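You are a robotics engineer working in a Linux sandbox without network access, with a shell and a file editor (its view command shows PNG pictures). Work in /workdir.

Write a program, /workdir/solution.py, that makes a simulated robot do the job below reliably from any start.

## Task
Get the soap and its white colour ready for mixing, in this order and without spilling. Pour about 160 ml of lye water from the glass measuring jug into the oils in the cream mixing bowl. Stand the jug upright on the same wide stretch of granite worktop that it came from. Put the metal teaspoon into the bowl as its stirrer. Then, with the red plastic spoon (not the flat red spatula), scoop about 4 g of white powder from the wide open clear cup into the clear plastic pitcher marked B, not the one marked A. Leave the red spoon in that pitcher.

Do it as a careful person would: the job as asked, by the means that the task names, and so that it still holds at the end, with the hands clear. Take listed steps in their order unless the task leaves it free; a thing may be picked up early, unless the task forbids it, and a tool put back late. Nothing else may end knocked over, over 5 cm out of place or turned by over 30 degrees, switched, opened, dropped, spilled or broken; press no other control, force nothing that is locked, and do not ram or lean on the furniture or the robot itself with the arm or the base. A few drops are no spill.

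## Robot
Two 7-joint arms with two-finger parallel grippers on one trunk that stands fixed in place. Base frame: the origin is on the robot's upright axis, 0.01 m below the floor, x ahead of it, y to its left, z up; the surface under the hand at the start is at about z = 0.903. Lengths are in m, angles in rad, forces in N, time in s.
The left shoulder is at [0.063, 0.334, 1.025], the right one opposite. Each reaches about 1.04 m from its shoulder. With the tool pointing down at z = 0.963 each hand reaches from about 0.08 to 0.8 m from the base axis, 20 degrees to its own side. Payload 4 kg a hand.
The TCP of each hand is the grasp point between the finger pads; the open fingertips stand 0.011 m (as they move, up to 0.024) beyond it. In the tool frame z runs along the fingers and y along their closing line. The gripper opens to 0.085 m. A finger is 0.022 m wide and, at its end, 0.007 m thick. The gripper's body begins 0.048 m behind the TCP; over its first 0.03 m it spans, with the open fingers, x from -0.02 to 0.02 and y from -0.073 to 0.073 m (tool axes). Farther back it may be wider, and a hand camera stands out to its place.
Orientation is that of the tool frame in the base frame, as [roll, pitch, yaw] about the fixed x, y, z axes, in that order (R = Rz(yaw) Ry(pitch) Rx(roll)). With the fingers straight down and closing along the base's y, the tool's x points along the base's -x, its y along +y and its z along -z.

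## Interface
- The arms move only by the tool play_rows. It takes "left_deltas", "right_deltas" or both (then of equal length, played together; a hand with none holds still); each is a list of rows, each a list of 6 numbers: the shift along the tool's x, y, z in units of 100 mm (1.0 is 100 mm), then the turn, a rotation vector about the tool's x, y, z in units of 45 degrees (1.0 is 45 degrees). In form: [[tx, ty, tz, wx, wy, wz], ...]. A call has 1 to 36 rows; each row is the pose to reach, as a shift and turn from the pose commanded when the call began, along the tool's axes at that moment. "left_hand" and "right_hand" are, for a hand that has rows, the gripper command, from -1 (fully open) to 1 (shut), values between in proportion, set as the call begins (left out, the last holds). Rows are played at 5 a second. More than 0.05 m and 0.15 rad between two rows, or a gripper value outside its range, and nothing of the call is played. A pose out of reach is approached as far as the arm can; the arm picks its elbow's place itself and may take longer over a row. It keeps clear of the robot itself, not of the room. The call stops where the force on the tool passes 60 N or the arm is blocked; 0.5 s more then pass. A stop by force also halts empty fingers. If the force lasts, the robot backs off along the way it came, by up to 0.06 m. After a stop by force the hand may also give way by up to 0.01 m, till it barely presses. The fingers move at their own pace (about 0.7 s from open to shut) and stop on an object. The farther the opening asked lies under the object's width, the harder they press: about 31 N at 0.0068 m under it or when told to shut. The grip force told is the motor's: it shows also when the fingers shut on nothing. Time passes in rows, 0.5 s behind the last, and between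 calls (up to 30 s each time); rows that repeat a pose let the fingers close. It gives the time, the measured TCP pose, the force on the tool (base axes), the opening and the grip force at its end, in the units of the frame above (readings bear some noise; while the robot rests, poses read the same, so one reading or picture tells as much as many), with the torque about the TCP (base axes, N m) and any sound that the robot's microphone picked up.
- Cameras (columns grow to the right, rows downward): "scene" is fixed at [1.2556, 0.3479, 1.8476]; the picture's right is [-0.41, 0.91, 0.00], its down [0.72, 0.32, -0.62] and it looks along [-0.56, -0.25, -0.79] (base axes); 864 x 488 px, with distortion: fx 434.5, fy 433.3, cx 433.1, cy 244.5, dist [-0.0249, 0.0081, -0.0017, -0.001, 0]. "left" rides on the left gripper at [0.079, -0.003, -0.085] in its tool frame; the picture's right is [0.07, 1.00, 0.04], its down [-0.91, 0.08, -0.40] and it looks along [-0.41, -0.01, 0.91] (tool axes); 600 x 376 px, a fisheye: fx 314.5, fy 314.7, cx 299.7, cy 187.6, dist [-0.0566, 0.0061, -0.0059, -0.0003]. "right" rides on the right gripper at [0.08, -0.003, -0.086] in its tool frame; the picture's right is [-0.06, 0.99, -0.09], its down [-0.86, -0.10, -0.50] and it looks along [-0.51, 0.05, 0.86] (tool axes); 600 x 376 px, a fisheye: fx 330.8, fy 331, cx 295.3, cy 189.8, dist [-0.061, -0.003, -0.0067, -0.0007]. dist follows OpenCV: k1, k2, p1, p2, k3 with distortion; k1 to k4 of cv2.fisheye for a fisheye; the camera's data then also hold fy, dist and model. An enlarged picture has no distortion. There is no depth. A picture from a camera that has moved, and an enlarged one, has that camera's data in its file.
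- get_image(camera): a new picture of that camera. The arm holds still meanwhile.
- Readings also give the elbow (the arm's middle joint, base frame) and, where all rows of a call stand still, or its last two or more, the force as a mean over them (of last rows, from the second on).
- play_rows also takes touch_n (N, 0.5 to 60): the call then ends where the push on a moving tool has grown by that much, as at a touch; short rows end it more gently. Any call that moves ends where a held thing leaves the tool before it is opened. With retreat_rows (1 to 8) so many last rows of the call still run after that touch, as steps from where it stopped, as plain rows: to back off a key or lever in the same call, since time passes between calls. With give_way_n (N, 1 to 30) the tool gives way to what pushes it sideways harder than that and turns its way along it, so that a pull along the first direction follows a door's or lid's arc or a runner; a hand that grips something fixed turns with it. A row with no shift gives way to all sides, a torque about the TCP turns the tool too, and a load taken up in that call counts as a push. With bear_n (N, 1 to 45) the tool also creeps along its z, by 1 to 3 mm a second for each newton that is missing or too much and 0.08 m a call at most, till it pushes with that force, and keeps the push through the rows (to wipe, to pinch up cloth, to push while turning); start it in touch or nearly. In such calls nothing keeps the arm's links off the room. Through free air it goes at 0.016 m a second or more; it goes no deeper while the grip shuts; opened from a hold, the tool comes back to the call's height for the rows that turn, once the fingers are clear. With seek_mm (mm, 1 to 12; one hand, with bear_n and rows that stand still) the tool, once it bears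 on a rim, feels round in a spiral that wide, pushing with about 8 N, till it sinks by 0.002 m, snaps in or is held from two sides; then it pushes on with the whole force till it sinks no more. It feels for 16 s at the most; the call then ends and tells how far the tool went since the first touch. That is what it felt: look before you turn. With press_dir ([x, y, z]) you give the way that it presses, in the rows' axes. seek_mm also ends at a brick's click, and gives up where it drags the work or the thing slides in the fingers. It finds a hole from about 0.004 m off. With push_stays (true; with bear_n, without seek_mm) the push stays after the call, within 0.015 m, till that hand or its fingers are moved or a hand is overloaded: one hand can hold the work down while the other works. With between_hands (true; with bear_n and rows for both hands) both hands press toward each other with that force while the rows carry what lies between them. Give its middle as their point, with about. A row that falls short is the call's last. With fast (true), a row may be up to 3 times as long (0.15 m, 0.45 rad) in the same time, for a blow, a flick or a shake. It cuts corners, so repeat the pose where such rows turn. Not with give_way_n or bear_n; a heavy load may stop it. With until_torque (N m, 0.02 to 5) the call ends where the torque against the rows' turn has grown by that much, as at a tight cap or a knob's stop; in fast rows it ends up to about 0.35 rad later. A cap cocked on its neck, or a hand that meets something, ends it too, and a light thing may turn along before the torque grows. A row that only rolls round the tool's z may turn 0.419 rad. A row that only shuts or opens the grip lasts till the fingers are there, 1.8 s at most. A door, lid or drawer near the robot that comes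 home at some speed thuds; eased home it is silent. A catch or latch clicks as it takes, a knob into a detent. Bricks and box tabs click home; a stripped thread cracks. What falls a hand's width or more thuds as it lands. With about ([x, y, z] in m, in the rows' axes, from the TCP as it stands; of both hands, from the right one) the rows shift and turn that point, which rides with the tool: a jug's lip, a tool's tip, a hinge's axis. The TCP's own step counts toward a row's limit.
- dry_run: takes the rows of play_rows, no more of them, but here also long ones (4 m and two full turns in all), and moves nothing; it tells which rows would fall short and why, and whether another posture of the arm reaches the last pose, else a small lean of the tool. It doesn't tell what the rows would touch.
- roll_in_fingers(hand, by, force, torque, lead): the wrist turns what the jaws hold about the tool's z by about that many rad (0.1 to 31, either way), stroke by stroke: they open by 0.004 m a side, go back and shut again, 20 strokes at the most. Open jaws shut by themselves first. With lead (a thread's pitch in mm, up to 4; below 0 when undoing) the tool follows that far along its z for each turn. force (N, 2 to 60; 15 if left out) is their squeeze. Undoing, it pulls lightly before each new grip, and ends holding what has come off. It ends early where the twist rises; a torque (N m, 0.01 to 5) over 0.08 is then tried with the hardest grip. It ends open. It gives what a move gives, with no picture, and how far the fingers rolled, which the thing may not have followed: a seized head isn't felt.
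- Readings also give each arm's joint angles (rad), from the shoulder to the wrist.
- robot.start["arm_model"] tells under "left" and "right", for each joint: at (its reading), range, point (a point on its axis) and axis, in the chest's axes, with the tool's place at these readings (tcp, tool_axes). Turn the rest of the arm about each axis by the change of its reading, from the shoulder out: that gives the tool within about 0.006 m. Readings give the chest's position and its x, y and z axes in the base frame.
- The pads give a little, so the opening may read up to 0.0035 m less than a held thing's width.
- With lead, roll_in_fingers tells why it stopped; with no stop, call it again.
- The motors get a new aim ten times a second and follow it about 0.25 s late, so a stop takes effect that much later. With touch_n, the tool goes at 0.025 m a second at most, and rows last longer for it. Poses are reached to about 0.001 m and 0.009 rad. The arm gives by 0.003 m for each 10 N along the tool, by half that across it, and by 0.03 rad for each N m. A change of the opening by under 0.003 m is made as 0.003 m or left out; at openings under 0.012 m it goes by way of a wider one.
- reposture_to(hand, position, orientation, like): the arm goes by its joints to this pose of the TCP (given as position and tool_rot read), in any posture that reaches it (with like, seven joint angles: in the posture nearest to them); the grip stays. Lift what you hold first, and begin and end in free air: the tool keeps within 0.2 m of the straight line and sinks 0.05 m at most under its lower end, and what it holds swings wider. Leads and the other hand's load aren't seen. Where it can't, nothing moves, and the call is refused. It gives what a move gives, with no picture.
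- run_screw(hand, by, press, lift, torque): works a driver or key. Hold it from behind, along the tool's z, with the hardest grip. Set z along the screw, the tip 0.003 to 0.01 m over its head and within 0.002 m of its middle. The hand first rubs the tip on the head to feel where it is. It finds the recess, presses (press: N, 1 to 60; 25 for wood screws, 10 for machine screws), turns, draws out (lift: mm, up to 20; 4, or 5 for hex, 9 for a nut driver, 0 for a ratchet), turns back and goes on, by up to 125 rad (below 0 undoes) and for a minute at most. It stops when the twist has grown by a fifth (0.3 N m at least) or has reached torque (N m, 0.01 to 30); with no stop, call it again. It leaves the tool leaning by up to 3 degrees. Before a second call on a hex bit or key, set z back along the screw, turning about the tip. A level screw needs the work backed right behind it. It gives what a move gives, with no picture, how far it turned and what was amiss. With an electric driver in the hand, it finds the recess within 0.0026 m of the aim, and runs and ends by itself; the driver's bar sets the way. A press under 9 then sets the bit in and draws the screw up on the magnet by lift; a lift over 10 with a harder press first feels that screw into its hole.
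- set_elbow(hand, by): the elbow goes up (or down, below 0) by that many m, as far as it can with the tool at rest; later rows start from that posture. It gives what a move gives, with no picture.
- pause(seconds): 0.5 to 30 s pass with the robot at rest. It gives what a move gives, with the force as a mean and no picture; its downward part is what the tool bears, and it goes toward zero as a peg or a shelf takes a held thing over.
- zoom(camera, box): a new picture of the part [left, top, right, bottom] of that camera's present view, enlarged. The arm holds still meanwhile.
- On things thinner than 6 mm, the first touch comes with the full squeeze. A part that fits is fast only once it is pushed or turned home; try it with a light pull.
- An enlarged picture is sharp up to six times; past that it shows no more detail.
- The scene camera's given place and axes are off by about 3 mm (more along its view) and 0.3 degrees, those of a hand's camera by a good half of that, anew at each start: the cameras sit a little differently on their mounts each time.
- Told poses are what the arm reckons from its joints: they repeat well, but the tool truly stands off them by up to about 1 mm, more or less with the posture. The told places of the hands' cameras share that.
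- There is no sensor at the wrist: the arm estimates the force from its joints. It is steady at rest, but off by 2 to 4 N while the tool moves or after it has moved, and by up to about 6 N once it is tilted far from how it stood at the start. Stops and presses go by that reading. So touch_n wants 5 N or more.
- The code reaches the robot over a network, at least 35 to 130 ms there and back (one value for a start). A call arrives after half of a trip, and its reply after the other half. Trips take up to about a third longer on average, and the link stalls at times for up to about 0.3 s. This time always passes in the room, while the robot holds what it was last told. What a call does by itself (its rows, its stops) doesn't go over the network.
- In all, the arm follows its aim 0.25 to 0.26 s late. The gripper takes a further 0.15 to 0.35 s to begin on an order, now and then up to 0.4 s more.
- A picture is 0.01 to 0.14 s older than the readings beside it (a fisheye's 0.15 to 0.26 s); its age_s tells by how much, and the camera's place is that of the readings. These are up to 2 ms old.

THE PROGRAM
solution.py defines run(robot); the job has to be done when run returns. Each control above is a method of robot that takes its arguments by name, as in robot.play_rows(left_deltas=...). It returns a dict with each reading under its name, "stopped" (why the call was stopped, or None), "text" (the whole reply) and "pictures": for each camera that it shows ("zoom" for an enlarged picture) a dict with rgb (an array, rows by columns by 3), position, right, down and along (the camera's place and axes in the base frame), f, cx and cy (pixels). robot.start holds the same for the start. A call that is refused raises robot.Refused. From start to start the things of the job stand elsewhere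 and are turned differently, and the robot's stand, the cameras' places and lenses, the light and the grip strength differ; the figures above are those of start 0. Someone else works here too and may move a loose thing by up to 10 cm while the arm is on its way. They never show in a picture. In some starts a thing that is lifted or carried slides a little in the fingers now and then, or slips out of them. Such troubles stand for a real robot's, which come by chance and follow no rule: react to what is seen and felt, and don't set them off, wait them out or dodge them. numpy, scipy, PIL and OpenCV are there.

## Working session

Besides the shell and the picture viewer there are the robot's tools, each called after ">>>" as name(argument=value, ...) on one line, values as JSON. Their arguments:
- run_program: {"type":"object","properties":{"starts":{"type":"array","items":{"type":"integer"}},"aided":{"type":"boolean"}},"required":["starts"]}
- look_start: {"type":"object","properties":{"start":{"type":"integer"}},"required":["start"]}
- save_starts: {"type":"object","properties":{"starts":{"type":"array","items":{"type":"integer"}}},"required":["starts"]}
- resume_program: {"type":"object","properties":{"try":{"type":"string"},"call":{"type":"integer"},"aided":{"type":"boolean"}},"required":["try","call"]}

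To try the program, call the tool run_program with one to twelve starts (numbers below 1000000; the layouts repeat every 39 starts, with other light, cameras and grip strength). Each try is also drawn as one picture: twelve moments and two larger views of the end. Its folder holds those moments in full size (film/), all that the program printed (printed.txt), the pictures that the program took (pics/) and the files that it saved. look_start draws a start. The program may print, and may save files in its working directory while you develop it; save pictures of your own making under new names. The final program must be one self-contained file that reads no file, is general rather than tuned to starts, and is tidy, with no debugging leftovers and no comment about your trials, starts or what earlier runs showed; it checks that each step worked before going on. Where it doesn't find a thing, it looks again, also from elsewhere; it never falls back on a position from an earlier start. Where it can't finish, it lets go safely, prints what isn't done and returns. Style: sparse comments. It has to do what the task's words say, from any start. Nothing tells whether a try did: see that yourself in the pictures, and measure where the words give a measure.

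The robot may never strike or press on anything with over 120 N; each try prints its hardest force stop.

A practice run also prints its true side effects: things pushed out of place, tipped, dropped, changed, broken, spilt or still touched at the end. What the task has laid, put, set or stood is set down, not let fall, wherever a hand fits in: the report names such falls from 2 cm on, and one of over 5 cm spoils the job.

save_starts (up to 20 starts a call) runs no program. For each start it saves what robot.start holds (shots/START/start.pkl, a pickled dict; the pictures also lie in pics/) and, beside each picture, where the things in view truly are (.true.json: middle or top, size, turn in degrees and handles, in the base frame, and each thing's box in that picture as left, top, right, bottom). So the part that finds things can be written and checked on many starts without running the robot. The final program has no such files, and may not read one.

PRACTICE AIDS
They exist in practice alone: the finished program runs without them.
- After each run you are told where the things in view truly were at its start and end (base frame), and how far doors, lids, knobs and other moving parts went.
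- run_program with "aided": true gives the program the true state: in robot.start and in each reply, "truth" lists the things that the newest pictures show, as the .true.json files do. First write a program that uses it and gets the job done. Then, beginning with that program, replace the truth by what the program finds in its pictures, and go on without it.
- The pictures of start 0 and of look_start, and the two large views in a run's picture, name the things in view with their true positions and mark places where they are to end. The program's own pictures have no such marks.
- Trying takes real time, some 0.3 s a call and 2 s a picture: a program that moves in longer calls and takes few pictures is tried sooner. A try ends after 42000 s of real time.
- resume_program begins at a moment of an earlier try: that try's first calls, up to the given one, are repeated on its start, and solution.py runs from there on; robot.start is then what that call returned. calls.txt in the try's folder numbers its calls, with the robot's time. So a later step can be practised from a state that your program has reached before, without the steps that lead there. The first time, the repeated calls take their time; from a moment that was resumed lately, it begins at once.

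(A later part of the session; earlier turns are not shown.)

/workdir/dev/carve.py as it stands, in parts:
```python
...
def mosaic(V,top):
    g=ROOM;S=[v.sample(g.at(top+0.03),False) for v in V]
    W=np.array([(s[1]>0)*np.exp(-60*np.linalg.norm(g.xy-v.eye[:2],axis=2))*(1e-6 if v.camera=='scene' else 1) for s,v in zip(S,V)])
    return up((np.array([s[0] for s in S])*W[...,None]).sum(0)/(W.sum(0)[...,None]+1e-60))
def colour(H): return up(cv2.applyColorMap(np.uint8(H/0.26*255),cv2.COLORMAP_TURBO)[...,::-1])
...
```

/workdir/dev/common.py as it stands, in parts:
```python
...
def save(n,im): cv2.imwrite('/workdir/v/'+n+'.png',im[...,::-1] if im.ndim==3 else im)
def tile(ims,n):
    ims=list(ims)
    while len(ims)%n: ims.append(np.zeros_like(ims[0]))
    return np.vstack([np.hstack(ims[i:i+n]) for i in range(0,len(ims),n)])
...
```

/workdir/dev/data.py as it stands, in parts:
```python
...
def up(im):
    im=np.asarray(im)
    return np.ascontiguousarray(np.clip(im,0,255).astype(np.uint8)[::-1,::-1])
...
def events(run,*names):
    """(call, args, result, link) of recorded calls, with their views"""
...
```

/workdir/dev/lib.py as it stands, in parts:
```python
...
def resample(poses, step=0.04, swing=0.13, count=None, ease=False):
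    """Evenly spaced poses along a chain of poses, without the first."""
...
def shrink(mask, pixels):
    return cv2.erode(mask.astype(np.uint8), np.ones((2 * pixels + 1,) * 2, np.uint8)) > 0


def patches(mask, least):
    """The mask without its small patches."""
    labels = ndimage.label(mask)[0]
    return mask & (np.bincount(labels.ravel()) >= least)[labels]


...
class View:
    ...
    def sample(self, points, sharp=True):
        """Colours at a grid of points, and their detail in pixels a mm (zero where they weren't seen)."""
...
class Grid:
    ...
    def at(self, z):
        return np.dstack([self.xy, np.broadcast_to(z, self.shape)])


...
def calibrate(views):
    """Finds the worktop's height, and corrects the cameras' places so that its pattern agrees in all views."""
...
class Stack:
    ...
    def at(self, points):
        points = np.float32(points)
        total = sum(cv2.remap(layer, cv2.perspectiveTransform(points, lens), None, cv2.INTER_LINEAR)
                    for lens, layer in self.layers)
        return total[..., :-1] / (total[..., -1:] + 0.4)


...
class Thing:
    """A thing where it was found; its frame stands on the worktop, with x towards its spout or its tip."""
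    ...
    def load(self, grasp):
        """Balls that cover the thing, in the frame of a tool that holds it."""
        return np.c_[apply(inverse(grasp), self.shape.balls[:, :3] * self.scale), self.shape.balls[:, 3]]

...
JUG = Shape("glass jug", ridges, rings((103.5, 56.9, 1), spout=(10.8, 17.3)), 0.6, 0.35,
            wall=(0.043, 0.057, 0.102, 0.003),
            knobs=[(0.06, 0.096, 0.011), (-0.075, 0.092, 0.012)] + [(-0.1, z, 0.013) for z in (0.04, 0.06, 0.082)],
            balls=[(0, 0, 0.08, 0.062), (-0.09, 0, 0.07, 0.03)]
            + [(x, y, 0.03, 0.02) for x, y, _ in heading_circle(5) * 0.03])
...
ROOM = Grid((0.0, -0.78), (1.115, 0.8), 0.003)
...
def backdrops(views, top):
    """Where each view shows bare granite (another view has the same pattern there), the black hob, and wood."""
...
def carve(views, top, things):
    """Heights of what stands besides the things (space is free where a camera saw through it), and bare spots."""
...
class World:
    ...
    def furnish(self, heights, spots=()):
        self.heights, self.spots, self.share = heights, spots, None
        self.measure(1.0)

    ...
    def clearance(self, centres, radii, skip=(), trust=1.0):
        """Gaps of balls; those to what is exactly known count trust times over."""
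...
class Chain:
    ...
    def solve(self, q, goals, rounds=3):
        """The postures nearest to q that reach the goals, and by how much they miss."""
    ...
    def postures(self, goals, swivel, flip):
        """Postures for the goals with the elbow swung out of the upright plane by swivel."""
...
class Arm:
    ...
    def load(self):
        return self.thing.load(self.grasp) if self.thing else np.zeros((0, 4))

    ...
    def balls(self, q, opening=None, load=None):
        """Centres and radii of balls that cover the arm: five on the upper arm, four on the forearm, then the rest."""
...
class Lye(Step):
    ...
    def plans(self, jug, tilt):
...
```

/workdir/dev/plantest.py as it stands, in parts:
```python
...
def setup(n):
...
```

```bash
cd /workdir && cat dev/fakeall.py; cat dev/plantest.py; cat src/08_world.py | sed -n '/class World/,$p'; cat exp/trace.py
```

```text
# whole job, kinematics only, on true layouts (or on the worlds of traced runs): fakeall.py [layouts|runs]
import sys;sys.path.insert(0,'/workdir/dev')
from plantest import *
import lib,io,contextlib
def one(n):
    S,tag=setup(int(n.split('start')[-1])%39);W=S.world;log=[]
    if 'start' in n:
        f=sorted(glob.glob(f'/workdir/runs/{n}/heights*.npy'),key=lambda f:int(f.split('heights')[1][:-4]))[0]
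        link=next(events(n,'lye_in'))[3];W.top=link.world.top;W.things.clear();W.things.update(link.world.things);W.furnish(np.float32(np.load(f))/200)
    P=Grid((0.27,-0.35),(0.62,0.36),0.024).at(W.top).reshape(-1,3);W.spots=P[W.clearance(P+0.07*Z,0)>0.055]
    def locate(shape): S.circle(W.things[shape].middle);return W.things[shape],[]
    S.locate=locate;S.confirm=lambda s:None;amounts=[290,130]
    lib.area_in=lambda*a:999;lib.lye_in=lambda*a:amounts[len(amounts)>1 and any('glass' in l for l in log)];lib.powder_on=lambda*a:4.0;Step.regard=lambda*a,**k:False;lib.face_up=lambda*a:True
    def ch(w,aim,p):
        r=choose(w,aim,p)
        if 'worktop' not in aim: log.append('%s %.2f%s'%(aim.replace('the ','').replace('red spoon','R').replace('teaspoon','T')[:12],r.merit,'' if w.share==1 else '!%.1f'%w.share))
        return r
    lib.choose=ch;out=io.StringIO()
    with contextlib.redirect_stdout(out):
        try:
            for st in (Lye(S),Stirrer(S),Colour(S)):
                if not carry_out(st,1): break
            finish(Step(S))
        except KeyError as e: print('unseen')
    return '%s%s '%(n,tag)+'|'.join(dict.fromkeys(l for l in log if float(l.split()[-1].split('!')[0])<0.5 or '!' in l))+' '+out.getvalue().replace('Poured about 160 ml.\n','').replace('Scooped about 4.0 g.\n','').strip()
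if __name__=='__main__':
    with Pool(2) as p:
        for o in p.imap(one,sys.argv[1:] or map(str,range(39))): print(o,flush=True)
# offline planning on true layouts
import sys;sys.path.insert(0,'/workdir/dev')
from data import *
from fake import Fake
from multiprocessing import Pool
cv2.setNumThreads(1)
def setup(n):
    f=Fake(n);link=Link(f);W=link.world;T={}
    for c in ['scene','left','right']:
        for t in json.load(open(f'/workdir/shots/{n}/pics/000_{c}.true.json'))['things']:
            if not (t['name']=='plastic pitcher' and t['centre'][1]>0.42): T.setdefault(t['name'],t)
    top=W.top=T['mixing bowl']['foot_top_z'][0];s=T['mixing bowl']['size'][0]/0.235
    W.things.update({sh:Thing(sh,tpose(T,nm,top,dx*s),s,1) for sh,nm,dx in NAMES if nm in T})
    if os.path.exists(f'/workdir/cache/h{n}.npy'): H=np.load(f'/workdir/cache/h{n}.npy');tag='*'
    else:
        H=np.zeros(ROOM.shape,np.float32);tag=' '
        if 'wooden soap mould' in T:
            p=apply(inverse(tpose(T,'wooden soap mould',top)),ROOM.at(top));H[(abs(p[...,0])<0.145)&(abs(p[...,1])<0.06)]=0.13
    W.furnish(H);S=Sight(link);S.rest();return S,tag
def one(n):
    S,tag=setup(n);W=S.world;out='%2d%s'%(n,tag);D=np.degrees
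    def tr(f):
        t=time.time()
        try: r=f()
        except (Trouble,KeyError) as e: r='XXXX '+(str(e)[:40] if isinstance(e,Trouble) else 'unseen')
        return ' | %s%s %.0fs'%(r,'' if W.share==1 else ' SHARE%.1f'%W.share,time.time()-t)
    def a():
        p=choose(W,'pour',lambda:Lye(S).plans(W.things[JUG],59));g=inverse(W.things[JUG].pose)@p.route[1]
        return '%s %.2f yaw%4.0f lean%3.0f cam%2.0f'%(p.arm.side[0],p.merit,D(wrap(p.yaw)),D(np.arcsin(g[0,2])),g[0,0])
    def b():
        st=Stirrer(S);p=choose(W,'tea',lambda:st.fetches(W.things[TEASPOON]));q=st.puts(p.arm,W.things[TEASPOON],p.grasp)[0]
        return '%s %.2f w%.2f put %.2f'%(p.arm.side[0],p.merit,p.weight,q.merit)
    def c():
        st=Colour(S);p=choose(W,'red',lambda:st.fetches(W.things[SPOON]));t=p.pick.arm.other;t.thing=W.things[SPOON];t.grasp=st.end_grasp(p.side);l=st.leaves(t)
        return '%s %.2f w%.2f round %.2f leave %.2f'%(p.pick.arm.side[0],p.pick.merit,p.pick.weight,p.merit/p.pick.merit,l[0].merit if l else -1)
    for k in sys.argv[1]: out+=tr({'a':a,'b':b,'c':c}[k])
    return out
if __name__=='__main__':
    with Pool(2) as p:
        for o in p.imap(one,[int(x) for x in sys.argv[2:]] or range(39)): print(o,flush=True)
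class World:
    """What the arms have to keep clear of: the worktop, the things of the job and all other things."""

    def __init__(self):
        self.top, self.things = 0.92, {}
        self.furnish(np.float32(ROOM.xy[..., 0] > 0.1) * TALLEST)

    def furnish(self, heights, spots=()):
        self.heights, self.spots, self.share = heights, spots, None
        self.measure(1.0)

    def measure(self, share):
        """Distances to the other things, taken at a share of the heights that they may have."""
        if share != self.share:
            coarse = cv2.dilate(self.heights, None)[::3, ::3, None] * share
            self.field = np.float32(ndimage.distance_transform_edt(np.arange(50) * 0.009 >= coarse) - 0.5) * 0.009
            self.share = share

    def clearance(self, centres, radii, skip=(), trust=1.0):
        """Gaps of balls; those to what is exactly known count trust times over."""
        cells = np.moveaxis(centres - [*ROOM.low, self.top], -1, 0) / 0.009
        others = ndimage.map_coordinates(self.field, cells, order=1, mode="nearest")
        known = [centres[..., 2] - self.top]
        known += [thing.gap(centres) for shape, thing in self.things.items() if shape.wall and shape not in skip]
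        return np.minimum(others - radii, (np.min(known, axis=0) - radii) * trust)

# dev tracing: prints what the steps see and decide
def _say(*a):
    print('  #%d t%.0f' % (_R._n, _R_state().get('time', 0)), *a)
_LINK = []
def _R_state():
    return _LINK[0].state if _LINK else {}
def _wrapm(owner, name, show):
    old = getattr(owner, name) if not isinstance(owner, dict) else owner[name]
    def new(*a, **k):
        import time as _t
        t0 = _t.process_time()
        r = old(*a, **k)
        try:
            s = show(r, *a, **k)
        except Exception as e:
            s = 'show failed %r' % e
        if s is not None: _say(name, s, '(%.1fs)' % (_t.process_time() - t0))
        return r
    if isinstance(owner, dict): owner[name] = new
    else: setattr(owner, name, new)
def _th(t):
    return '%s %.4f %.4f %.4f yaw %.1f s %.3f score %.2f' % (t.shape.name, *t.foot, np.degrees(yaw_of(t.pose)), t.scale, t.score)
_wrapm(Link, '__init__', lambda r, s, robot: _LINK.append(s))
_wrapm(Sight, 'search', lambda r, s, shape, views, *a, **k: '%d views: ' % len(views) + (_th(r[0]) + ' next %s' % ['%.2f' % t.score for t in r[1:3]] if r else 'no ' + shape.name))
_wrapm(Shape, 'in_hand', lambda r, s, views, thing, tool, *a, **k: '%s score %.2f d %s mm w %s deg' % (s.name, r.score, np.round(difference(thing.pose, r.pose)[0] * 1000, 1), np.round(np.degrees(difference(thing.pose, r.pose)[1]), 1)))
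_wrapm(globals(), 'choose', lambda r, w, aim, planner: '%s: merit %.2f share %.1f %s' % (aim, r.merit, w.share, getattr(getattr(r, 'arm', None), 'side', '')) if 'worktop' not in aim else None)
_wrapm(globals(), 'lye_in', lambda r, *a: '%.0f' % r)
_wrapm(globals(), 'powder_on', lambda r, *a, **k: '%.2f' % r)
_wrapm(Arm, 'take', lambda r, s, *a: '%s opening %.4f z %.4f' % (s.side, s.opening, s.pose[2, 3] - s.world.top))
def _keep(r, s, *a, **k):
    np.save('heights%d.npy' % _R._n, np.uint8(s.world.heights * 200))
    return 'top %.4f' % s.world.top
_wrapm(Sight, 'survey', _keep)
import pickle as _pk
def _light(x):
    if isinstance(x, View): return ('view', x.n)
    if isinstance(x, Thing): return ('thing', _light(x.shape), x.pose, x.scale, x.score)
    if isinstance(x, Shape): return ('shape', next(k for k, v in globals().items() if v is x))
    if isinstance(x, (list, tuple)): return [_light(y) for y in x]
    return x if isinstance(x, (np.ndarray, float, int, str, bool, np.generic)) else None
def _record(name):
    def f(r, *a, **k):
        L = _LINK[0]
        with open('events.pkl', 'ab') as g: _pk.dump((name, _R._n, _light(a), _light(r), L.mounts, L.world.top, _light(list(L.world.things.values()))), g)
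    return f
_wrapm(Link, 'view', lambda r, *a, **k: setattr(r, 'n', _R._n))
_wrapm(Shape, 'in_hand', _record('in_hand')); _wrapm(Sight, 'search', _record('search')); _wrapm(globals(), 'powder_on', _record('powder_on')); _wrapm(globals(), 'lye_in', _record('lye_in'))
_wrapm(Thing, 'seen_in', _record('seen_in')); _wrapm(Thing, 'seen_in', lambda r, s, v: None if r else 'NOT ' + s.shape.name)
_wrapm(globals(), 'area_in', _record('area_in')); _wrapm(globals(), 'area_in', lambda r, *a: '%s' % r); _wrapm(globals(), 'face_up', lambda r, *a: None if r else 'FLIPPED')
```

```bash
cd /workdir && sed -n '330,$p' src/12_job.py; for d in runs/041_*; do echo "== $d"; grep -E "choose|Trouble|Poured" $d/out.txt | cut -c1-120; done
```

```text
        def offers():
            plans = [slides(taker, place @ grasp, (-0.07, 0.02, -0.12), place=place) for place in places]
            return ranked([slides(giver, plan.place @ giver.grasp, (0, -0.06), weight=plan.merit)
                           for plan in ranked(plans, steps=4, opening=0.03, alone=True)], steps=2)

        def takes():
            return ranked([slides(taker, giver.held.pose @ grasp, (-0.07, -0.055, -0.12))], steps=4)

        begin(choose(self.world, "offer the red spoon", offers))
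        taker.grip(0.03)
        begin(choose(self.world, "take over the red spoon", takes))
        self.regard(giver, HELD_SPOON, self.sight.glance(giver.held.middle, 0.14))
        taker.move(slides(taker, giver.held.pose @ grasp, (-0.06, 0)).route, step=0.015, ease=True)
        taker.take(giver.thing, grasp)
        giver.release(0.03, 0.06)
        taker.carry([taker.held.pose @ shift(-0.12 * X)])

    def watch(self, arm):
        """Views of the spoon's bowl: by the hand that holds it, from straight above by the other, and the fixed one."""
        spoon, watcher = arm.held, arm.other
        target = spoon.point(0.076, 0, 0.009)
        if watcher.opening < 0.08:
            watcher.grip(0.085)
        plans = []
        up = spoon.pose[:3, 2]
        toward = unit(np.cross(np.cross(up, watcher.chain.shoulder - target), up))
        for lean, away in itertools.product((0, 0.2, -0.2, 0.45), (0.3, 0.38, 0.23)):
            eye = target + away * unit(up + lean * toward)
            for plan in self.sight.outlooks(watcher, [eye], target, 0.15, (0, -0.55, 0.55)):
                plan.weight *= 0.02 ** abs(lean)
                plans.append(plan)
        begin(choose(self.world, "look at the red spoon", lambda: ranked(plans)))
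        views = [self.sight.close_up(camera, target, half)
                 for camera, half in ((arm.side, 0.05), (watcher.side, 0.09), ("scene", 0.14))]
        self.sight.rest(watcher)
        return views

    def spoonful(self, arm):
        """Scoops once. A heap that isn't too much goes to the pitcher; any other goes back into the cup."""
        plan = choose(self.world, "scoop", lambda: self.rounds(arm, arm.thing, arm.grasp))
        begin(plan)
        empty = self.watch(arm)
        self.regard(arm, HELD_SPOON, empty)
        if not face_up(hollow_of(arm.held), empty[0]):
            arm.grasp = turn(np.pi * X, 0.0045 * Z) @ arm.grasp
            return
        wanted, shown = self.AMOUNT - self.grams, arm.held.pose
        stroke = self.stroke(plan.yaw, np.clip((wanted - 1.6) / 3.2 + self.deeper, -0.4, 1.1))[:-1]
        arm.carry(stroke[:1])
        self.sight.confirm(CUP)
        arm.carry(stroke[1:2], step=0.02)
        back = stroke[-1:]
        try:
            arm.carry(stroke[2:] + [shown], step=0.008, swing=0.04, ease=True)
            full = self.watch(arm)
            if self.regard(arm, HELD_SPOON, full, beyond=0.004):
                return
            heap = powder_on(arm.held, empty, full)
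            self.deeper = np.clip(self.deeper + 0.15 * (wanted - heap), -0.6, 1.2)
            if 0.2 < heap < wanted + 0.6:
                back += [shown, *plan.way]
                arm.carry(plan.way, step=0.025, swing=0.08, ease=True)
                self.regard(arm, HELD_SPOON, self.sight.confirm(PITCHER), beyond=0.006)
                back += plan.turn
                arm.carry(plan.turn, step=0.02, ease=True)
                back, self.grams, self.deeper = None, self.grams + heap, self.deeper + 0.07 * heap
                arm.carry(plan.turn[::-1] + plan.way[-1:])
        finally:
            arm.check_hold()
            if back and arm.thing:
                arm.retrace(back)
                arm.carry([self.at(CUP, plan.yaw, 12, 55, 50, share * plan.roll) for share in (0, 0.5, 1, 0.5, 0)])
                arm.carry(stroke[:1])

    def leaves(self, arm):
        """Plans to lean the spoon against the pitcher's rim, with its tip in the far corner."""
        plans, keys = [], [(15, 165, 30), (25, 105, 38), (31, 55, 50), (35, 12, 58), (35, -2, 58)]
        for yaw in rad(np.arange(0, 360, 12)):
            beside = abs(wrap(yaw + np.pi - yaw_of(self.things[PITCHER].pose))) > rad(50)
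            poses = [self.at(PITCHER, yaw, *key) for key in keys]
            plans.append(self.lean(arm, arm.grasp, poses, weight=1 if beside else 0.4))
        return ranked(plans, steps=12, opening=0.018, trust=4)

    def attempt(self):
        self.sight.locate(CUP)
        pitcher, views = self.sight.locate(PITCHER)
        if not self.holder:
            if self.grams > self.AMOUNT - 1 and area_in(pitcher, views, reddish) > self.SEEN:
                return
            spoon, _ = self.sight.locate(SPOON)
            self.sight.rest()
            self.fetch = choose(self.world, "take the red spoon", lambda: self.fetches(spoon))
            self.pick(self.fetch.pick, spoon)
        self.sight.rest(self.holder.other)
        if self.holder.grasp[0, 2] < 0.7:
            self.hand_over(self.holder)
        arm = self.holder
        self.sight.rest(arm.other)
        for _ in range(8):
            if self.grams < self.AMOUNT - 0.45:
                self.spoonful(arm)
        if self.grams < self.AMOUNT - 1:
            raise Trouble("too little powder came up")
        plan = choose(self.world, "leave the red spoon in the pitcher", lambda: self.leaves(arm))
        self.lean_in(plan, PITCHER)
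        print(f"Scooped about {self.grams:.1f} g.")
        if area_in(*self.sight.locate(PITCHER), reddish) <= self.SEEN:
            raise Lost("the red spoon is not in the pitcher")


def carry_out(step, tries=8):
    """Attempts a step till it is done; tells whether it is."""
    lost = not step.things
    for _ in range(tries):
        try:
            for arm in step.link.arms:
                arm.withdraw()
            if lost:
                step.sight.survey(step.spoons)
                lost = False
            step.attempt()
            return True
        except Trouble as trouble:
            print(f"Trouble: {trouble}.")
            lost = lost or isinstance(trouble, Lost)
    return False


def finish(step):
    """Puts down what is still held, and takes the hands away."""
    for _ in range(3):
        try:
            for arm in step.link.arms:
                arm.withdraw()
            if step.holder:
                step.put_down()
            step.sight.rest()
            return
        except Trouble as trouble:
            print(f"Trouble: {trouble}.")


def run(robot):
    sight = Sight(Link(robot))
    steps = [Lye(sight), Stirrer(sight), Colour(sight)]
    while steps and carry_out(steps[0]):
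        steps.pop(0)
    finish(Step(sight))
    for step in steps:
        print(f"Not done: {step.goal}.")
== runs/041_start62062
  #109 t132 choose pour from the jug: merit 0.61 share 1.0 right (3.0s)
  #139 t178 choose put the glass jug down: merit 0.75 share 1.0 right (0.1s)
Poured about 159 ml.
  #194 t255 choose take the teaspoon: merit 0.75 share 1.0 right (2.1s)
  #211 t291 choose put the teaspoon into the bowl: merit 1.10 share 1.0 right (0.1s)
== runs/041_start62610
  #107 t130 choose pour from the jug: merit 0.90 share 1.0 right (5.2s)
  #134 t175 choose put the glass jug down: merit 1.00 share 1.0 right (0.2s)
Poured about 159 ml.
  #187 t247 choose take the teaspoon: merit 1.00 share 1.0 right (2.6s)
  #203 t275 choose put the teaspoon into the bowl: merit 1.15 share 1.0 right (0.2s)
== runs/041_start63158
  #106 t148 choose pour from the jug: merit 0.61 share 1.0 right (4.6s)
  #134 t201 choose put the glass jug down: merit 1.00 share 1.0 right (0.1s)
Poured about 165 ml.
  #187 t287 choose take the teaspoon: merit 0.12 share 1.0 left (1.3s)
  #204 t315 choose put the teaspoon into the bowl: merit 0.64 share 1.0 left (0.1s)
== runs/041_start63980
  #108 t137 choose pour from the jug: merit 0.81 share 1.0 right (5.3s)
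  #137 t186 choose put the glass jug down: merit 0.96 share 1.0 right (0.1s)
Poured about 165 ml.
  #189 t263 choose take the teaspoon: merit 0.70 share 1.0 left (1.9s)
  #204 t289 choose put the teaspoon into the bowl: merit 1.12 share 1.0 left (0.1s)
== runs/041_start64254
  #109 t152 choose pour from the jug: merit 0.94 share 1.0 right (4.8s)
  #136 t200 choose put the glass jug down: merit 1.00 share 1.0 right (0.1s)
Poured about 162 ml.
  #188 t279 choose take the teaspoon: merit 0.85 share 1.0 right (2.3s)
  #205 t309 choose put the teaspoon into the bowl: merit 1.11 share 1.0 right (0.1s)
== runs/041_start64528
  #108 t158 choose pour from the jug: merit 0.86 share 1.0 right (4.9s)
  #136 t207 choose put the glass jug down: merit 0.98 share 1.0 right (0.2s)
Poured about 168 ml.
== runs/041_start65076
  #110 t154 choose pour from the jug: merit 0.87 share 1.0 right (8.5s)
  #137 t201 choose put the glass jug down: merit 1.00 share 1.0 right (0.2s)
Poured about 160 ml.
  #189 t281 choose take the teaspoon: merit 0.35 share 1.0 left (2.1s)
  #206 t313 choose put the teaspoon into the bowl: merit 1.01 share 1.0 left (0.1s)
== runs/041_start65350
  #104 t129 choose pour from the jug: merit 0.61 share 1.0 right (3.5s)
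  #132 t172 choose put the glass jug down: merit 1.00 share 1.0 right (0.2s)
Poured about 163 ml.
  #183 t237 choose take the teaspoon: merit 0.36 share 1.0 left (1.2s)
  #199 t266 choose put the teaspoon into the bowl: merit 0.92 share 1.0 left (0.1s)
== runs/041_start65624
Trouble: there is no way to pour from the jug.
Trouble: there is no way to pour from the jug.
Trouble: there is no way to pour from the jug.
Trouble: there is no way to pour from the jug.
Trouble: there is no way to pour from the jug.
Trouble: there is no way to pour from the jug.
Trouble: there is no way to pour from the jug.
Trouble: there is no way to pour from the jug.
== runs/041_start65898
  #101 t136 choose pour from the jug: merit 0.92 share 1.0 right (4.8s)
  #128 t181 choose put the glass jug down: merit 1.00 share 1.0 right (0.2s)
Poured about 160 ml.
  #179 t260 choose take the teaspoon: merit 0.86 share 1.0 right (2.5s)
  #195 t292 choose put the teaspoon into the bowl: merit 1.09 share 1.0 right (0.2s)
== runs/041_start66172
  #108 t139 choose pour from the jug: merit 0.92 share 1.0 right (5.2s)
  #136 t186 choose put the glass jug down: merit 1.00 share 1.0 right (0.2s)
Poured about 160 ml.
  #190 t261 choose take the teaspoon: merit 0.33 share 1.0 left (1.9s)
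  #206 t291 choose put the teaspoon into the bowl: merit 0.67 share 1.0 left (0.1s)
== runs/041_start66446
  #107 t142 choose pour from the jug: merit 0.14 share 1.0 right (3.2s)
```

```bash
cd /workdir && cat > dev/why.py <<'E'
# why pour plans fail in a traced run's world: why.py RUN
import sys;sys.path.insert(0,'/workdir/dev')
from plantest import *
import lib,collections
def world_of(n):
    S,tag=setup(int(n.split('start')[-1])%39);W=S.world
    if 'start' in n:
        f=sorted(glob.glob(f'/workdir/runs/{n}/heights*.npy'),key=lambda f:int(f.split('heights')[1][:-4]))[0]
        link=next(events(n,'lye_in'))[3];W.top=link.world.top;W.things.clear();W.things.update(link.world.things);W.furnish(np.float32(np.load(f))/200)
    return S
def why(arm,plans,steps=24,**body):
    routes=[p.route for p in plans];loads=np.array([getattr(p,'load',arm.load) for p in plans]);ch=arm.chain
    paths=np.array([[r[0],*resample(r,count=steps)] for r in routes])
    index,sw,fl=np.reshape(np.meshgrid(range(len(paths)),[-0.6,0,0.6],[1,-1]),(3,-1));index=index.astype(int)
    q=ch.postures(paths[index,0],sw,fl)[0];live=np.arange(len(q))
    for i,goals in enumerate(paths.transpose(1,0,2,3)):
        if not len(live):break
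        q[live],miss=ch.solve(q[live],goals[index[live]])
        room=np.minimum(q[live]-ch.low,ch.high-q[live]);room[:,3]=np.minimum(room[:,3],q[live,3]-0.25)
        c=collections.Counter()
        bad=(miss>=0.003);c['miss']=int(bad.sum())
        for k in np.flatnonzero(~bad&(room.min(1)<=0.03)): j=room[k].argmin();c['j%d%s'%(j+1,'+' if q[live[k],j]>1 else '-')]+=1
        live=live[~bad&(room.min(1)>0.03)]
        if len(live):
            r=arm.room(q[live],load=loads[index[live]],**body)
            ce,ra=arm.balls(q[live],body.get('opening'),loads[index[live]])
            w=arm.world.clearance(ce[:,3:],ra[3:],body.get('skip',()),4).min(1)
            c['world']=int((w<=0).sum());c['own']=int(((r<=0)&(w>0)).sum());live=live[r>0]
        print(i,len(live),dict(c))
if __name__=='__main__':
    S=world_of(sys.argv[1]);W=S.world
    got=[];old=lib.ranked
    lib.ranked=lambda plans,**o:got.append((plans,o))
    Lye(S).plans(W.things[JUG],58.5);plans,o=got[0]
    print(S.link.right.chain.low,S.link.right.chain.high)
    for arm in S.link.arms:
        own=[p for p in plans if p.arm is arm]
        if own: print(arm.side,len(own));why(arm,own,**o)
    save('a',cv2.applyColorMap(np.uint8(np.clip(W.heights/0.3,0,1)*255),cv2.COLORMAP_JET)[::-1,::-1,::-1].repeat(2,0).repeat(2,1))
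E
export OPENBLAS_NUM_THREADS=1; python3 dev/why.py 041_start65624
```

```text
[-3.0543 -2.1991 -3.0543  0.0349 -3.0543 -2.042  -3.0543] [3.0543 2.1991 3.0543 2.5307 3.0543 2.042  3.0543]
right 1776
0 0 {'miss': 0, 'j5-': 444, 'j7-': 222, 'j5+': 666, 'world': 9324, 'own': 0}
```

View /workdir/v/a.png

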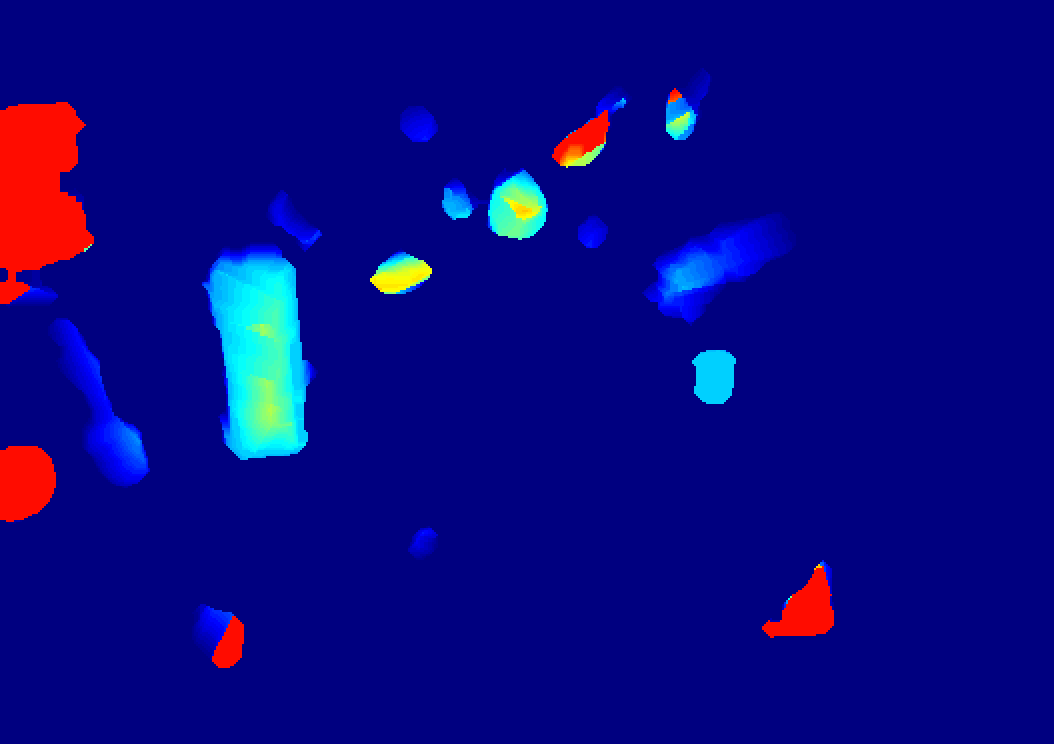

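```bash
cd /workdir && sed -n '1,/class World/p' src/08_world.py; cat src/11_sight.py; cat dev/carve.py; cat dev/data.py
```

```text
# ---------------------------------------------------------------- obstacles

ROOM = Grid((0.0, -0.78), (1.115, 0.8), 0.003)
TALLEST = 0.26


def backdrops(views, top):
    """Where each view shows bare granite (another view has the same pattern there), the black hob, and wood."""
    points = ROOM.at(top)
    lights, slopes, seen = [], [], []
    for view in views:
        rgb, detail = view.sample(points, sharp=False)
        rays = np.float32(points - view.eye)
        lights.append(np.log(blur(rgb, 1.0) + 25))
        slopes.append(rays[..., :2] / rays[..., 2:])
        seen.append(shrink(detail > 0.15, 2))
    grains = [np.tanh(np.dstack(np.gradient(grey(light))) / 0.05) for light in lights]
    likeness = np.zeros((len(views), *ROOM.shape), np.float32)
    for a, b in itertools.combinations(range(len(views)), 2):
        parallax = slopes[a] - slopes[b]
        length = np.linalg.norm(parallax, axis=2) + 1e-6
        p, q = (np.einsum("ijk,ijk->ij", grains[k], parallax) / length for k in (a, b))
        p, q = p - blur(p, 3), q - blur(q, 3)
        match = 2 * blur(p * q, 3) / (blur(p * p + q * q, 3) + 0.004) * (seen[a] & seen[b] & (length > 0.25))
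        likeness[[a, b]] = np.maximum(likeness[[a, b]], match)
    masks = []
    for light, layer, known in zip(lights, likeness, seen):
        sure = shrink(layer > 0.75, 3)
        known = known & (sure.sum() > 200)
        light = light - (np.median(light[sure], axis=0) if known.any() else 0)
        tint, shade = np.ptp(light, axis=2), grey(light)
        smooth = patches((cv2.dilate(np.abs(cv2.Laplacian(shade, -1)), None) < 0.008) & (shade > 0), 100)
        plain = known & (tint < 0.15) & shrink(~smooth, 5)
        black = cv2.medianBlur(np.uint8(known & (shade < -0.6) & (tint < 0.25)), 15)
        red, green = (light[..., :2] - light[..., 2:]).transpose(2, 0, 1)
        tan = known & (green > 0.15) & (red > 1.2 * green) & (red < np.minimum(2 * green, 0.65))
        masks.append([shrink(ndimage.binary_propagation(sure & plain, mask=(layer > 0.6) & plain), 1),
                      patches(shrink(black, 2), 2500), patches(tan, 700)])
    return np.swapaxes(masks, 0, 1)


def carve(views, top, things):
    """Heights of what stands besides the things (space is free where a camera saw through it), and bare spots."""
    granite, hob, wood = backdrops(views, top)
    slab = np.uint8(patches(granite.any(axis=0), 3000))
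    cv2.fillConvexPoly(slab, np.int32(cv2.boxPoints(cv2.minAreaRect(cv2.findNonZero(slab)))), 1)
    bare = granite | (hob & (hob.sum(axis=0) > 1) & (slab > 0))
    feet = np.uint8(shrink(slab, 6) & ~bare.any(axis=0))
    for thing in things:
        outline = cv2.convexHull(np.int32((thing.hull()[:, 1::-1] - ROOM.low[::-1]) / ROOM.cell))
        cv2.fillConvexPoly(feet, outline, 0)
        cv2.polylines(feet, [outline], True, 0, 11)
    feet = ndimage.binary_opening(feet, iterations=4)
    standing = ndimage.binary_propagation(feet & shrink(slab, 17), mask=feet)
    heights = np.zeros(ROOM.shape, np.float32)
    for z in np.arange(0, TALLEST, 0.005):
        for view, mask in zip(views, bare | wood if z > 0.095 else bare):
            spread = (view.eye[2] - top) / (view.eye[2] - top - z)
            under = (view.eye[:2] - ROOM.low)[::-1] / ROOM.cell
            standing &= cv2.warpAffine(np.uint8(mask), np.c_[np.eye(2) * spread, under * (1 - spread)],
                                       ROOM.shape[::-1], flags=cv2.WARP_INVERSE_MAP | cv2.INTER_NEAREST) == 0
        heights[standing] = z + 0.005
    roomy = ndimage.distance_transform_edt(ndimage.binary_closing(granite.any(axis=0))) * ROOM.cell > 0.055
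    return ndimage.grey_closing(heights, 5), ROOM.at(top)[::8, ::8][roomy[::8, ::8]]


class World:


# ---------------------------------------------------------------- looking

# For the left hand: where its camera is, where it looks and which way it sits on the hand. It rests at the last one.
STATIONS = [((0.30, 0.10), (0.33, 0.10), -100), ((0.50, 0.08), (0.55, 0.40), -100), ((0.62, 0.12), (0.66, 0.10), -60),
            ((0.58, 0.44), (0.56, 0.24), -20), ((0.40, 0.66), (0.46, 0.40), 80), ((0.27, 0.42), (0.31, 0.27), 0)]


class Sight:
    """Finds the things and keeps the world up to date."""

    def __init__(self, link):
        self.link, self.world, self.things = link, link.world, link.world.things
        self.rests, self.doubted = {}, {}

    def outlooks(self, arm, eyes, target, dip=0.0, pans=(0.0,)):
        """Plans that point a hand's camera at the target; dip and pan take it off the middle of the picture."""
        return [Plan(arm=arm, weight=1 - abs(pan),
                     route=[facing(eye, target) @ turn(roll * Z) @ turn(pan * Y - dip * X) @ inverse(arm.camera)])
                for eye in eyes for roll in rad(np.arange(0, 360, 30)) for pan in pans]

    def station(self, arm, eye, target, side):
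        eyes = [np.r_[eye, z] * arm.mirror for z in (1.38, 1.42)]
        plans = self.outlooks(arm, eyes, np.r_[target, 0.9] * arm.mirror)
        for plan in plans:
            plan.weight = np.exp(4 * plan.route[0][:3, 0] @ (heading(rad(side)) * arm.mirror) - 5 * plan.route[0][2, 3])
        begin(choose(self.world, "look over the worktop", lambda: ranked(plans)))

    def rest(self, *arms):
        for arm in arms or self.link.arms:
            if np.abs(arm.joints - self.rests.get(arm, 9)).max() > 0.05 and not (arm.thing and arm.thing.shape is JUG):
                self.station(arm, *STATIONS[-1])
                self.rests[arm] = arm.joints

    def sweep(self):
        """Views of the whole worktop from the fixed camera and from both hands."""
        link = self.link
        self.rest()
        views = [link.view("scene")]
        corners = views[0].project(np.array(list(itertools.product((0.12, 0.88), (-0.58, 0.48), (0.9, 1.03)))))
        low, high = np.clip([corners.min(axis=0), corners.max(axis=0)], 0, views[0].whole.size)
        size = views[0].whole.size * 0.0008 * views[0].whole.focal / np.linalg.norm(views[0].eye - (0.45, 0, 0.9))
        counts = np.ceil((high - low - size) / (0.97 * size)).astype(int).clip(0) + 1
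        for corner in itertools.product(*map(np.linspace, low, high - size, counts)):
            link.zoom(views[0], np.r_[corner, corner + size])
        for arm in link.arms:
            for station in STATIONS:
                self.station(arm, *station)
                views.append(link.view(arm.side))
                for box in ((30, 0, 310, 280), (290, 0, 570, 280)):
                    link.zoom(views[-1], box)
            self.rests[arm] = arm.joints
        return views

    def search(self, shape, views, area=AREA):
        others = [thing for thing in self.things.values() if thing.shape in (BOWL, CUP) and thing.shape is not shape]
        if not shape.wall:
            views = [view.without(others) for view in views]
        found = shape.find(views, self.world.top, self.things[BOWL].scale, area)
        return [thing for thing in found if all(np.linalg.norm(thing.foot - other.foot) > 0.05 for other in
                                                self.things.values() if other.shape.wall and other.shape is not shape)]

    def survey(self, spoons):
        """Finds the worktop, the vessels, the given spoons and everything that stands in the way."""
        views = self.sweep()
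        bowls = BOWL.find(views, calibrate(views), 1.0, loose=True)
        if not bowls:
            raise Trouble("the mixing bowl was not found")
        self.things.clear()
        self.things[BOWL], self.world.top = bowls[0], bowls[0].foot[2]
        for shape in (PITCHER, JUG, CUP, *(shape for shape in spoons if shape is SPOON)):
            found = [thing for thing in self.search(shape, views)
                     if shape is not PITCHER or letter_on(thing, views) == "B"]
            if found:
                self.things[shape] = found[0]
        self.world.furnish(*carve(views, self.world.top, self.things.values()))
        if TEASPOON in spoons:
            self.sort_out(self.search(TEASPOON, views))

    def sort_out(self, teaspoons):
        """Shiny metal is easily mistaken, so whatever may be the teaspoon is looked at closely."""
        for thing in teaspoons:
            thing.score += 2 * np.minimum(self.world.clearance(thing.hull() + 0.05 * Z, 0), 0.03).mean()
        best = 0.15
        for thing in sorted(teaspoons, key=lambda thing: -thing.score):
            for seen in self.search(TEASPOON, self.circle(thing.middle), around(thing.foot, 0.17))[:1]:
                if seen.score > best:
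                    self.things[TEASPOON], best = seen, seen.score
            if best > 0.27:
                return

    def close_up(self, camera, point, half):
        view = self.link.view(camera)
        pixels = half * view.whole.focal[0] / np.linalg.norm(point - view.eye)
        if pixels < 200:
            self.link.zoom(view, np.concatenate(around(view.project(point), pixels)))
        return view

    def glance(self, point, half):
        """Views of a point from all cameras as they stand."""
        return [self.close_up(camera, point, half) for camera in ("left", "right", "scene")]

    def circle(self, point):
        """Views of a point from the fixed camera, and from three sides by a free hand."""
        self.rest()
        views = [self.close_up("scene", point, 0.2)]
        arm = min(self.link.arms, key=lambda arm: (bool(arm.thing), np.linalg.norm(arm.chain.shoulder - point)))
        if arm.opening < 0.08:
            arm.grip(0.085)
        home = np.arctan2(*(arm.chain.shoulder - point)[1::-1])
        for sector in (-110, 0, 110):
            eyes = [np.r_[point[:2], self.world.top + z] + 0.16 * heading(home + rad(sector + angle))
                    for angle in (-25, 0, 25) for z in (0.38, 0.45)]
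            for plan in ranked(self.outlooks(arm, eyes, point, 0.15, (0, -0.45, 0.45)))[:1]:
                begin(plan)
                views.append(self.close_up(arm.side, point, 0.17))
        return views

    def locate(self, shape):
        """Looks closely where a thing last was; gives the thing as it stands now, and the views."""
        if shape in self.things:
            for _ in range(3):
                last = self.things[shape]
                views = self.circle(last.middle)
                found = self.search(shape, views, around(last.foot, shape.reach + 0.15))
                if not found:
                    break
                self.things[shape] = found[0]
                if np.linalg.norm(found[0].foot - last.foot) < 0.03:
                    return found[0], views
        raise Lost(f"the {shape.name} was not found")

    def confirm(self, shape):
        """Checks that a thing hasn't been moved. A doubt that a closer look has cleared isn't raised again."""
        thing = self.things[shape]
        views = self.glance(thing.middle, shape.reach + 0.04)
        if not thing.seen_in(views):
            doubted, self.doubted[shape] = self.doubted.get(shape), thing
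            if not doubted or np.dot(distance(doubted.pose, thing.pose), (1, 0.05)) > 0.005:
                if shape.wall:
                    self.things[shape] = [*self.search(shape, views, around(thing.foot, shape.reach + 0.15)), thing][0]
                raise Trouble(f"the {shape.name} seems to have been moved")
        return views
import sys;sys.path.insert(0,'/workdir/dev')
from data import *
from multiprocessing import Pool
cv2.setNumThreads(1)
def mosaic(V,top):
    g=ROOM;S=[v.sample(g.at(top+0.03),False) for v in V]
    W=np.array([(s[1]>0)*np.exp(-60*np.linalg.norm(g.xy-v.eye[:2],axis=2))*(1e-6 if v.camera=='scene' else 1) for s,v in zip(S,V)])
    return up((np.array([s[0] for s in S])*W[...,None]).sum(0)/(W.sum(0)[...,None]+1e-60))
def colour(H): return up(cv2.applyColorMap(np.uint8(H/0.26*255),cv2.COLORMAP_TURBO)[...,::-1])
def one(r):
    link,V,T,top=ready(r);W=link.world;s=T['mixing bowl']['size'][0]/0.235
    W.things={sh:Thing(sh,tpose(T,n,top,dx*s),s,1) for sh,n,dx in NAMES}
    W.heights,sp=carve(V,top,W.things.values());print(r[-8:],len(sp));np.save('/workdir/cache/h%d.npy'%(int(r.split('start')[1])%39),W.heights)
    return [cv2.resize(i,None,fx=0.6,fy=0.6,interpolation=cv2.INTER_AREA) for i in (mosaic(V,top),colour(W.heights))]
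if __name__=='__main__':
    with Pool(2) as p: save('a',tile(sum(p.map(one,sys.argv[1:] or SURV),[]),6))
import sys;sys.path.insert(0,'/workdir/dev')
from common import *
from lib import *
import time
SURV=sorted(glob.glob('/workdir/runs/014_*'))+sorted(glob.glob('/workdir/runs/013_*'))
class Replay:
    def __init__(s,start): s.start=start
def survey(run,upto=10**9):
    """link, views, truth of a logged run"""
    d,L=load_log(run)
    fs=[f for f in sorted(glob.glob(d+'/pics/*.png'),key=lambda f:int(os.path.basename(f).split('_')[0])) if '/000_' not in f]
    st=L[0][3];st['pictures']={c:load_pic(f'{d}/pics/000_{c}.png') for c in ('scene','left','right')}
    link=Link(Replay(st));T={};views=[link.view('scene',st['pictures']['scene'])];last={'scene':views[0]};views[0].n=0
    for n,name,kw,r in L:
        if n>upto: break
        for t in r.get('truth',[]):
            if t['name']=='plastic pitcher' and t['centre'][1]>0.42: t['name']='pitcher A'
            T.setdefault(t['name'],t)
        if n==0: continue
        link.state.update({k:v for k,v in r.items() if k!='pictures'})
        if name=='get_image':
            c=kw['camera'];last[c]=link.view(c,load_pic(fs.pop(0)));views.append(last[c]);last[c].n=n;last[c].state=dict(link.state)
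        elif name=='zoom': last[kw['camera']].add(Picture(load_pic(fs.pop(0))))
    return link,views,T
def up(im):
    im=np.asarray(im)
    return np.ascontiguousarray(np.clip(im,0,255).astype(np.uint8)[::-1,::-1])
def ready(run):
    link,V,T=survey(run);top,m,e=pickle.load(open('/workdir/cache/'+os.path.basename(run)+'.pkl','rb'))
    link.mounts.update(m);link.world.top=top
    for v,x in zip(V,e): v.error=x
    return link,V,T,top
def tpose(T,name,top,dx=0):
    t=T[name];return placed([*t['centre'][:2],top],rad(t['yaw']))@shift([dx,0,0])
NAMES=((BOWL,'mixing bowl',0),(JUG,'glass measuring jug',0.0254),(PITCHER,'plastic pitcher',0.0108),(CUP,'clear powder cup',0),(TEASPOON,'teaspoon',0),(SPOON,'plastic spoon',0))
def events(run,*names):
    """(call, args, result, link) of recorded calls, with their views"""
    import lib
    d,L=load_log(run)
    fs=[f for f in sorted(glob.glob(d+'/pics/*.png'),key=lambda f:int(os.path.basename(f).split('_')[0])) if '/000_' not in f]
    file={n:fs.pop(0) for n,name,kw,r in L if name in('get_image','zoom') and fs}
    st=L[0][3];st['pictures']={c:load_pic(f'{d}/pics/000_{c}.png') for c in ('scene','left','right')};link=Link(Replay(st))
    def view(n):
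        link.state.update({k:v for l in L[:n+1] for k,v in l[3].items() if k!='pictures'});v=link.view(L[n][2]['camera'],load_pic(file[n]));v.n=n
        while n+1<len(L) and L[n+1][1]=='zoom': n+=1;v.add(Picture(load_pic(file[n])))
        return v
    def heavy(x):
        if isinstance(x,tuple): return view(x[1]) if x[0]=='view' else getattr(lib,x[1]) if x[0]=='shape' else Thing(heavy(x[1]),*x[2:])
        return [heavy(y) for y in x] if isinstance(x,list) else x
    link.at=view
    if not names: yield link;return
    with open(d+'/events.pkl','rb') as f:
        while f.peek(1):
            name,n,a,r,m,top,things=pickle.load(f)
            if name in names:
                link.mounts.update(m);link.world.top=top;link.world.things={t.shape:t for t in heavy(things)};yield n,heavy(a),heavy(r),link
```

```bash
cd /workdir && cat > dev/recarve.py <<'E'
# re-carve the first survey of traced runs: recarve.py RUNS -> v/a.png
import sys;sys.path.insert(0,'/workdir/dev')
from carve import *
def sweep_of(r):
    n,a,res,link=next(events(r,'search'));V=a[2]
    f='/workdir/cache/%s.err.pkl'%r
    if not os.path.exists(f):
        for m in link.mounts.values(): m[:]=0
        calibrate(V);pickle.dump((link.mounts,[v.error for v in V]),open(f,'wb'))
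    m,e=pickle.load(open(f,'rb'));link.mounts.update(m)
    for v,x in zip(V,e): v.error=x
    things=None
    with open('/workdir/runs/%s/events.pkl'%r,'rb') as g:
        while g.peek(1):
            name,n,a,res,m,top,th=pickle.load(g)
            if name=='search' and a[1]==('shape','TEASPOON'): break
    import lib
    things=[Thing(getattr(lib,t[1][1]),*t[2:]) for t in th]
    return link,V,top,things
def one(r):
    link,V,top,things=sweep_of(r)
    H,sp=carve(V,top,things);np.save('/workdir/cache/%s.h.npy'%r,H)
    return [cv2.resize(i,None,fx=0.6,fy=0.6,interpolation=cv2.INTER_AREA) for i in (mosaic(V,top),colour(H))]
if __name__=='__main__':
    with Pool(2) as p: save('a',tile(sum(p.map(one,sys.argv[1:]),[]),6))
E
cat > /tmp/c1.py <<'E'
import sys;sys.path.insert(0,'/workdir/dev')
from recarve import *
link,V,top,things=sweep_of(sys.argv[1])
g,h,w=backdrops(V,top)
ims=[]
for v,m in zip(V,g):
    rgb,d=v.sample(ROOM.at(top),False);rgb=rgb*(d>0.15)[...,None];rgb[m>0,1]+=70;ims.append(cv2.resize(up(rgb),None,fx=0.75,fy=0.75))
slab = np.uint8(patches(g.any(axis=0), 3000))
cv2.fillConvexPoly(slab, np.int32(cv2.boxPoints(cv2.minAreaRect(cv2.findNonZero(slab)))), 1)
ims.append(cv2.resize(up(np.dstack([shrink(slab,17)*120+slab*60,g.any(0)*200,shrink(slab,6)*100])),None,fx=0.75,fy=0.75))
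save('a',tile(ims,4))
E
export OPENBLAS_NUM_THREADS=1; python3 /tmp/c1.py 041_start65624
```

```text
(no output)
```

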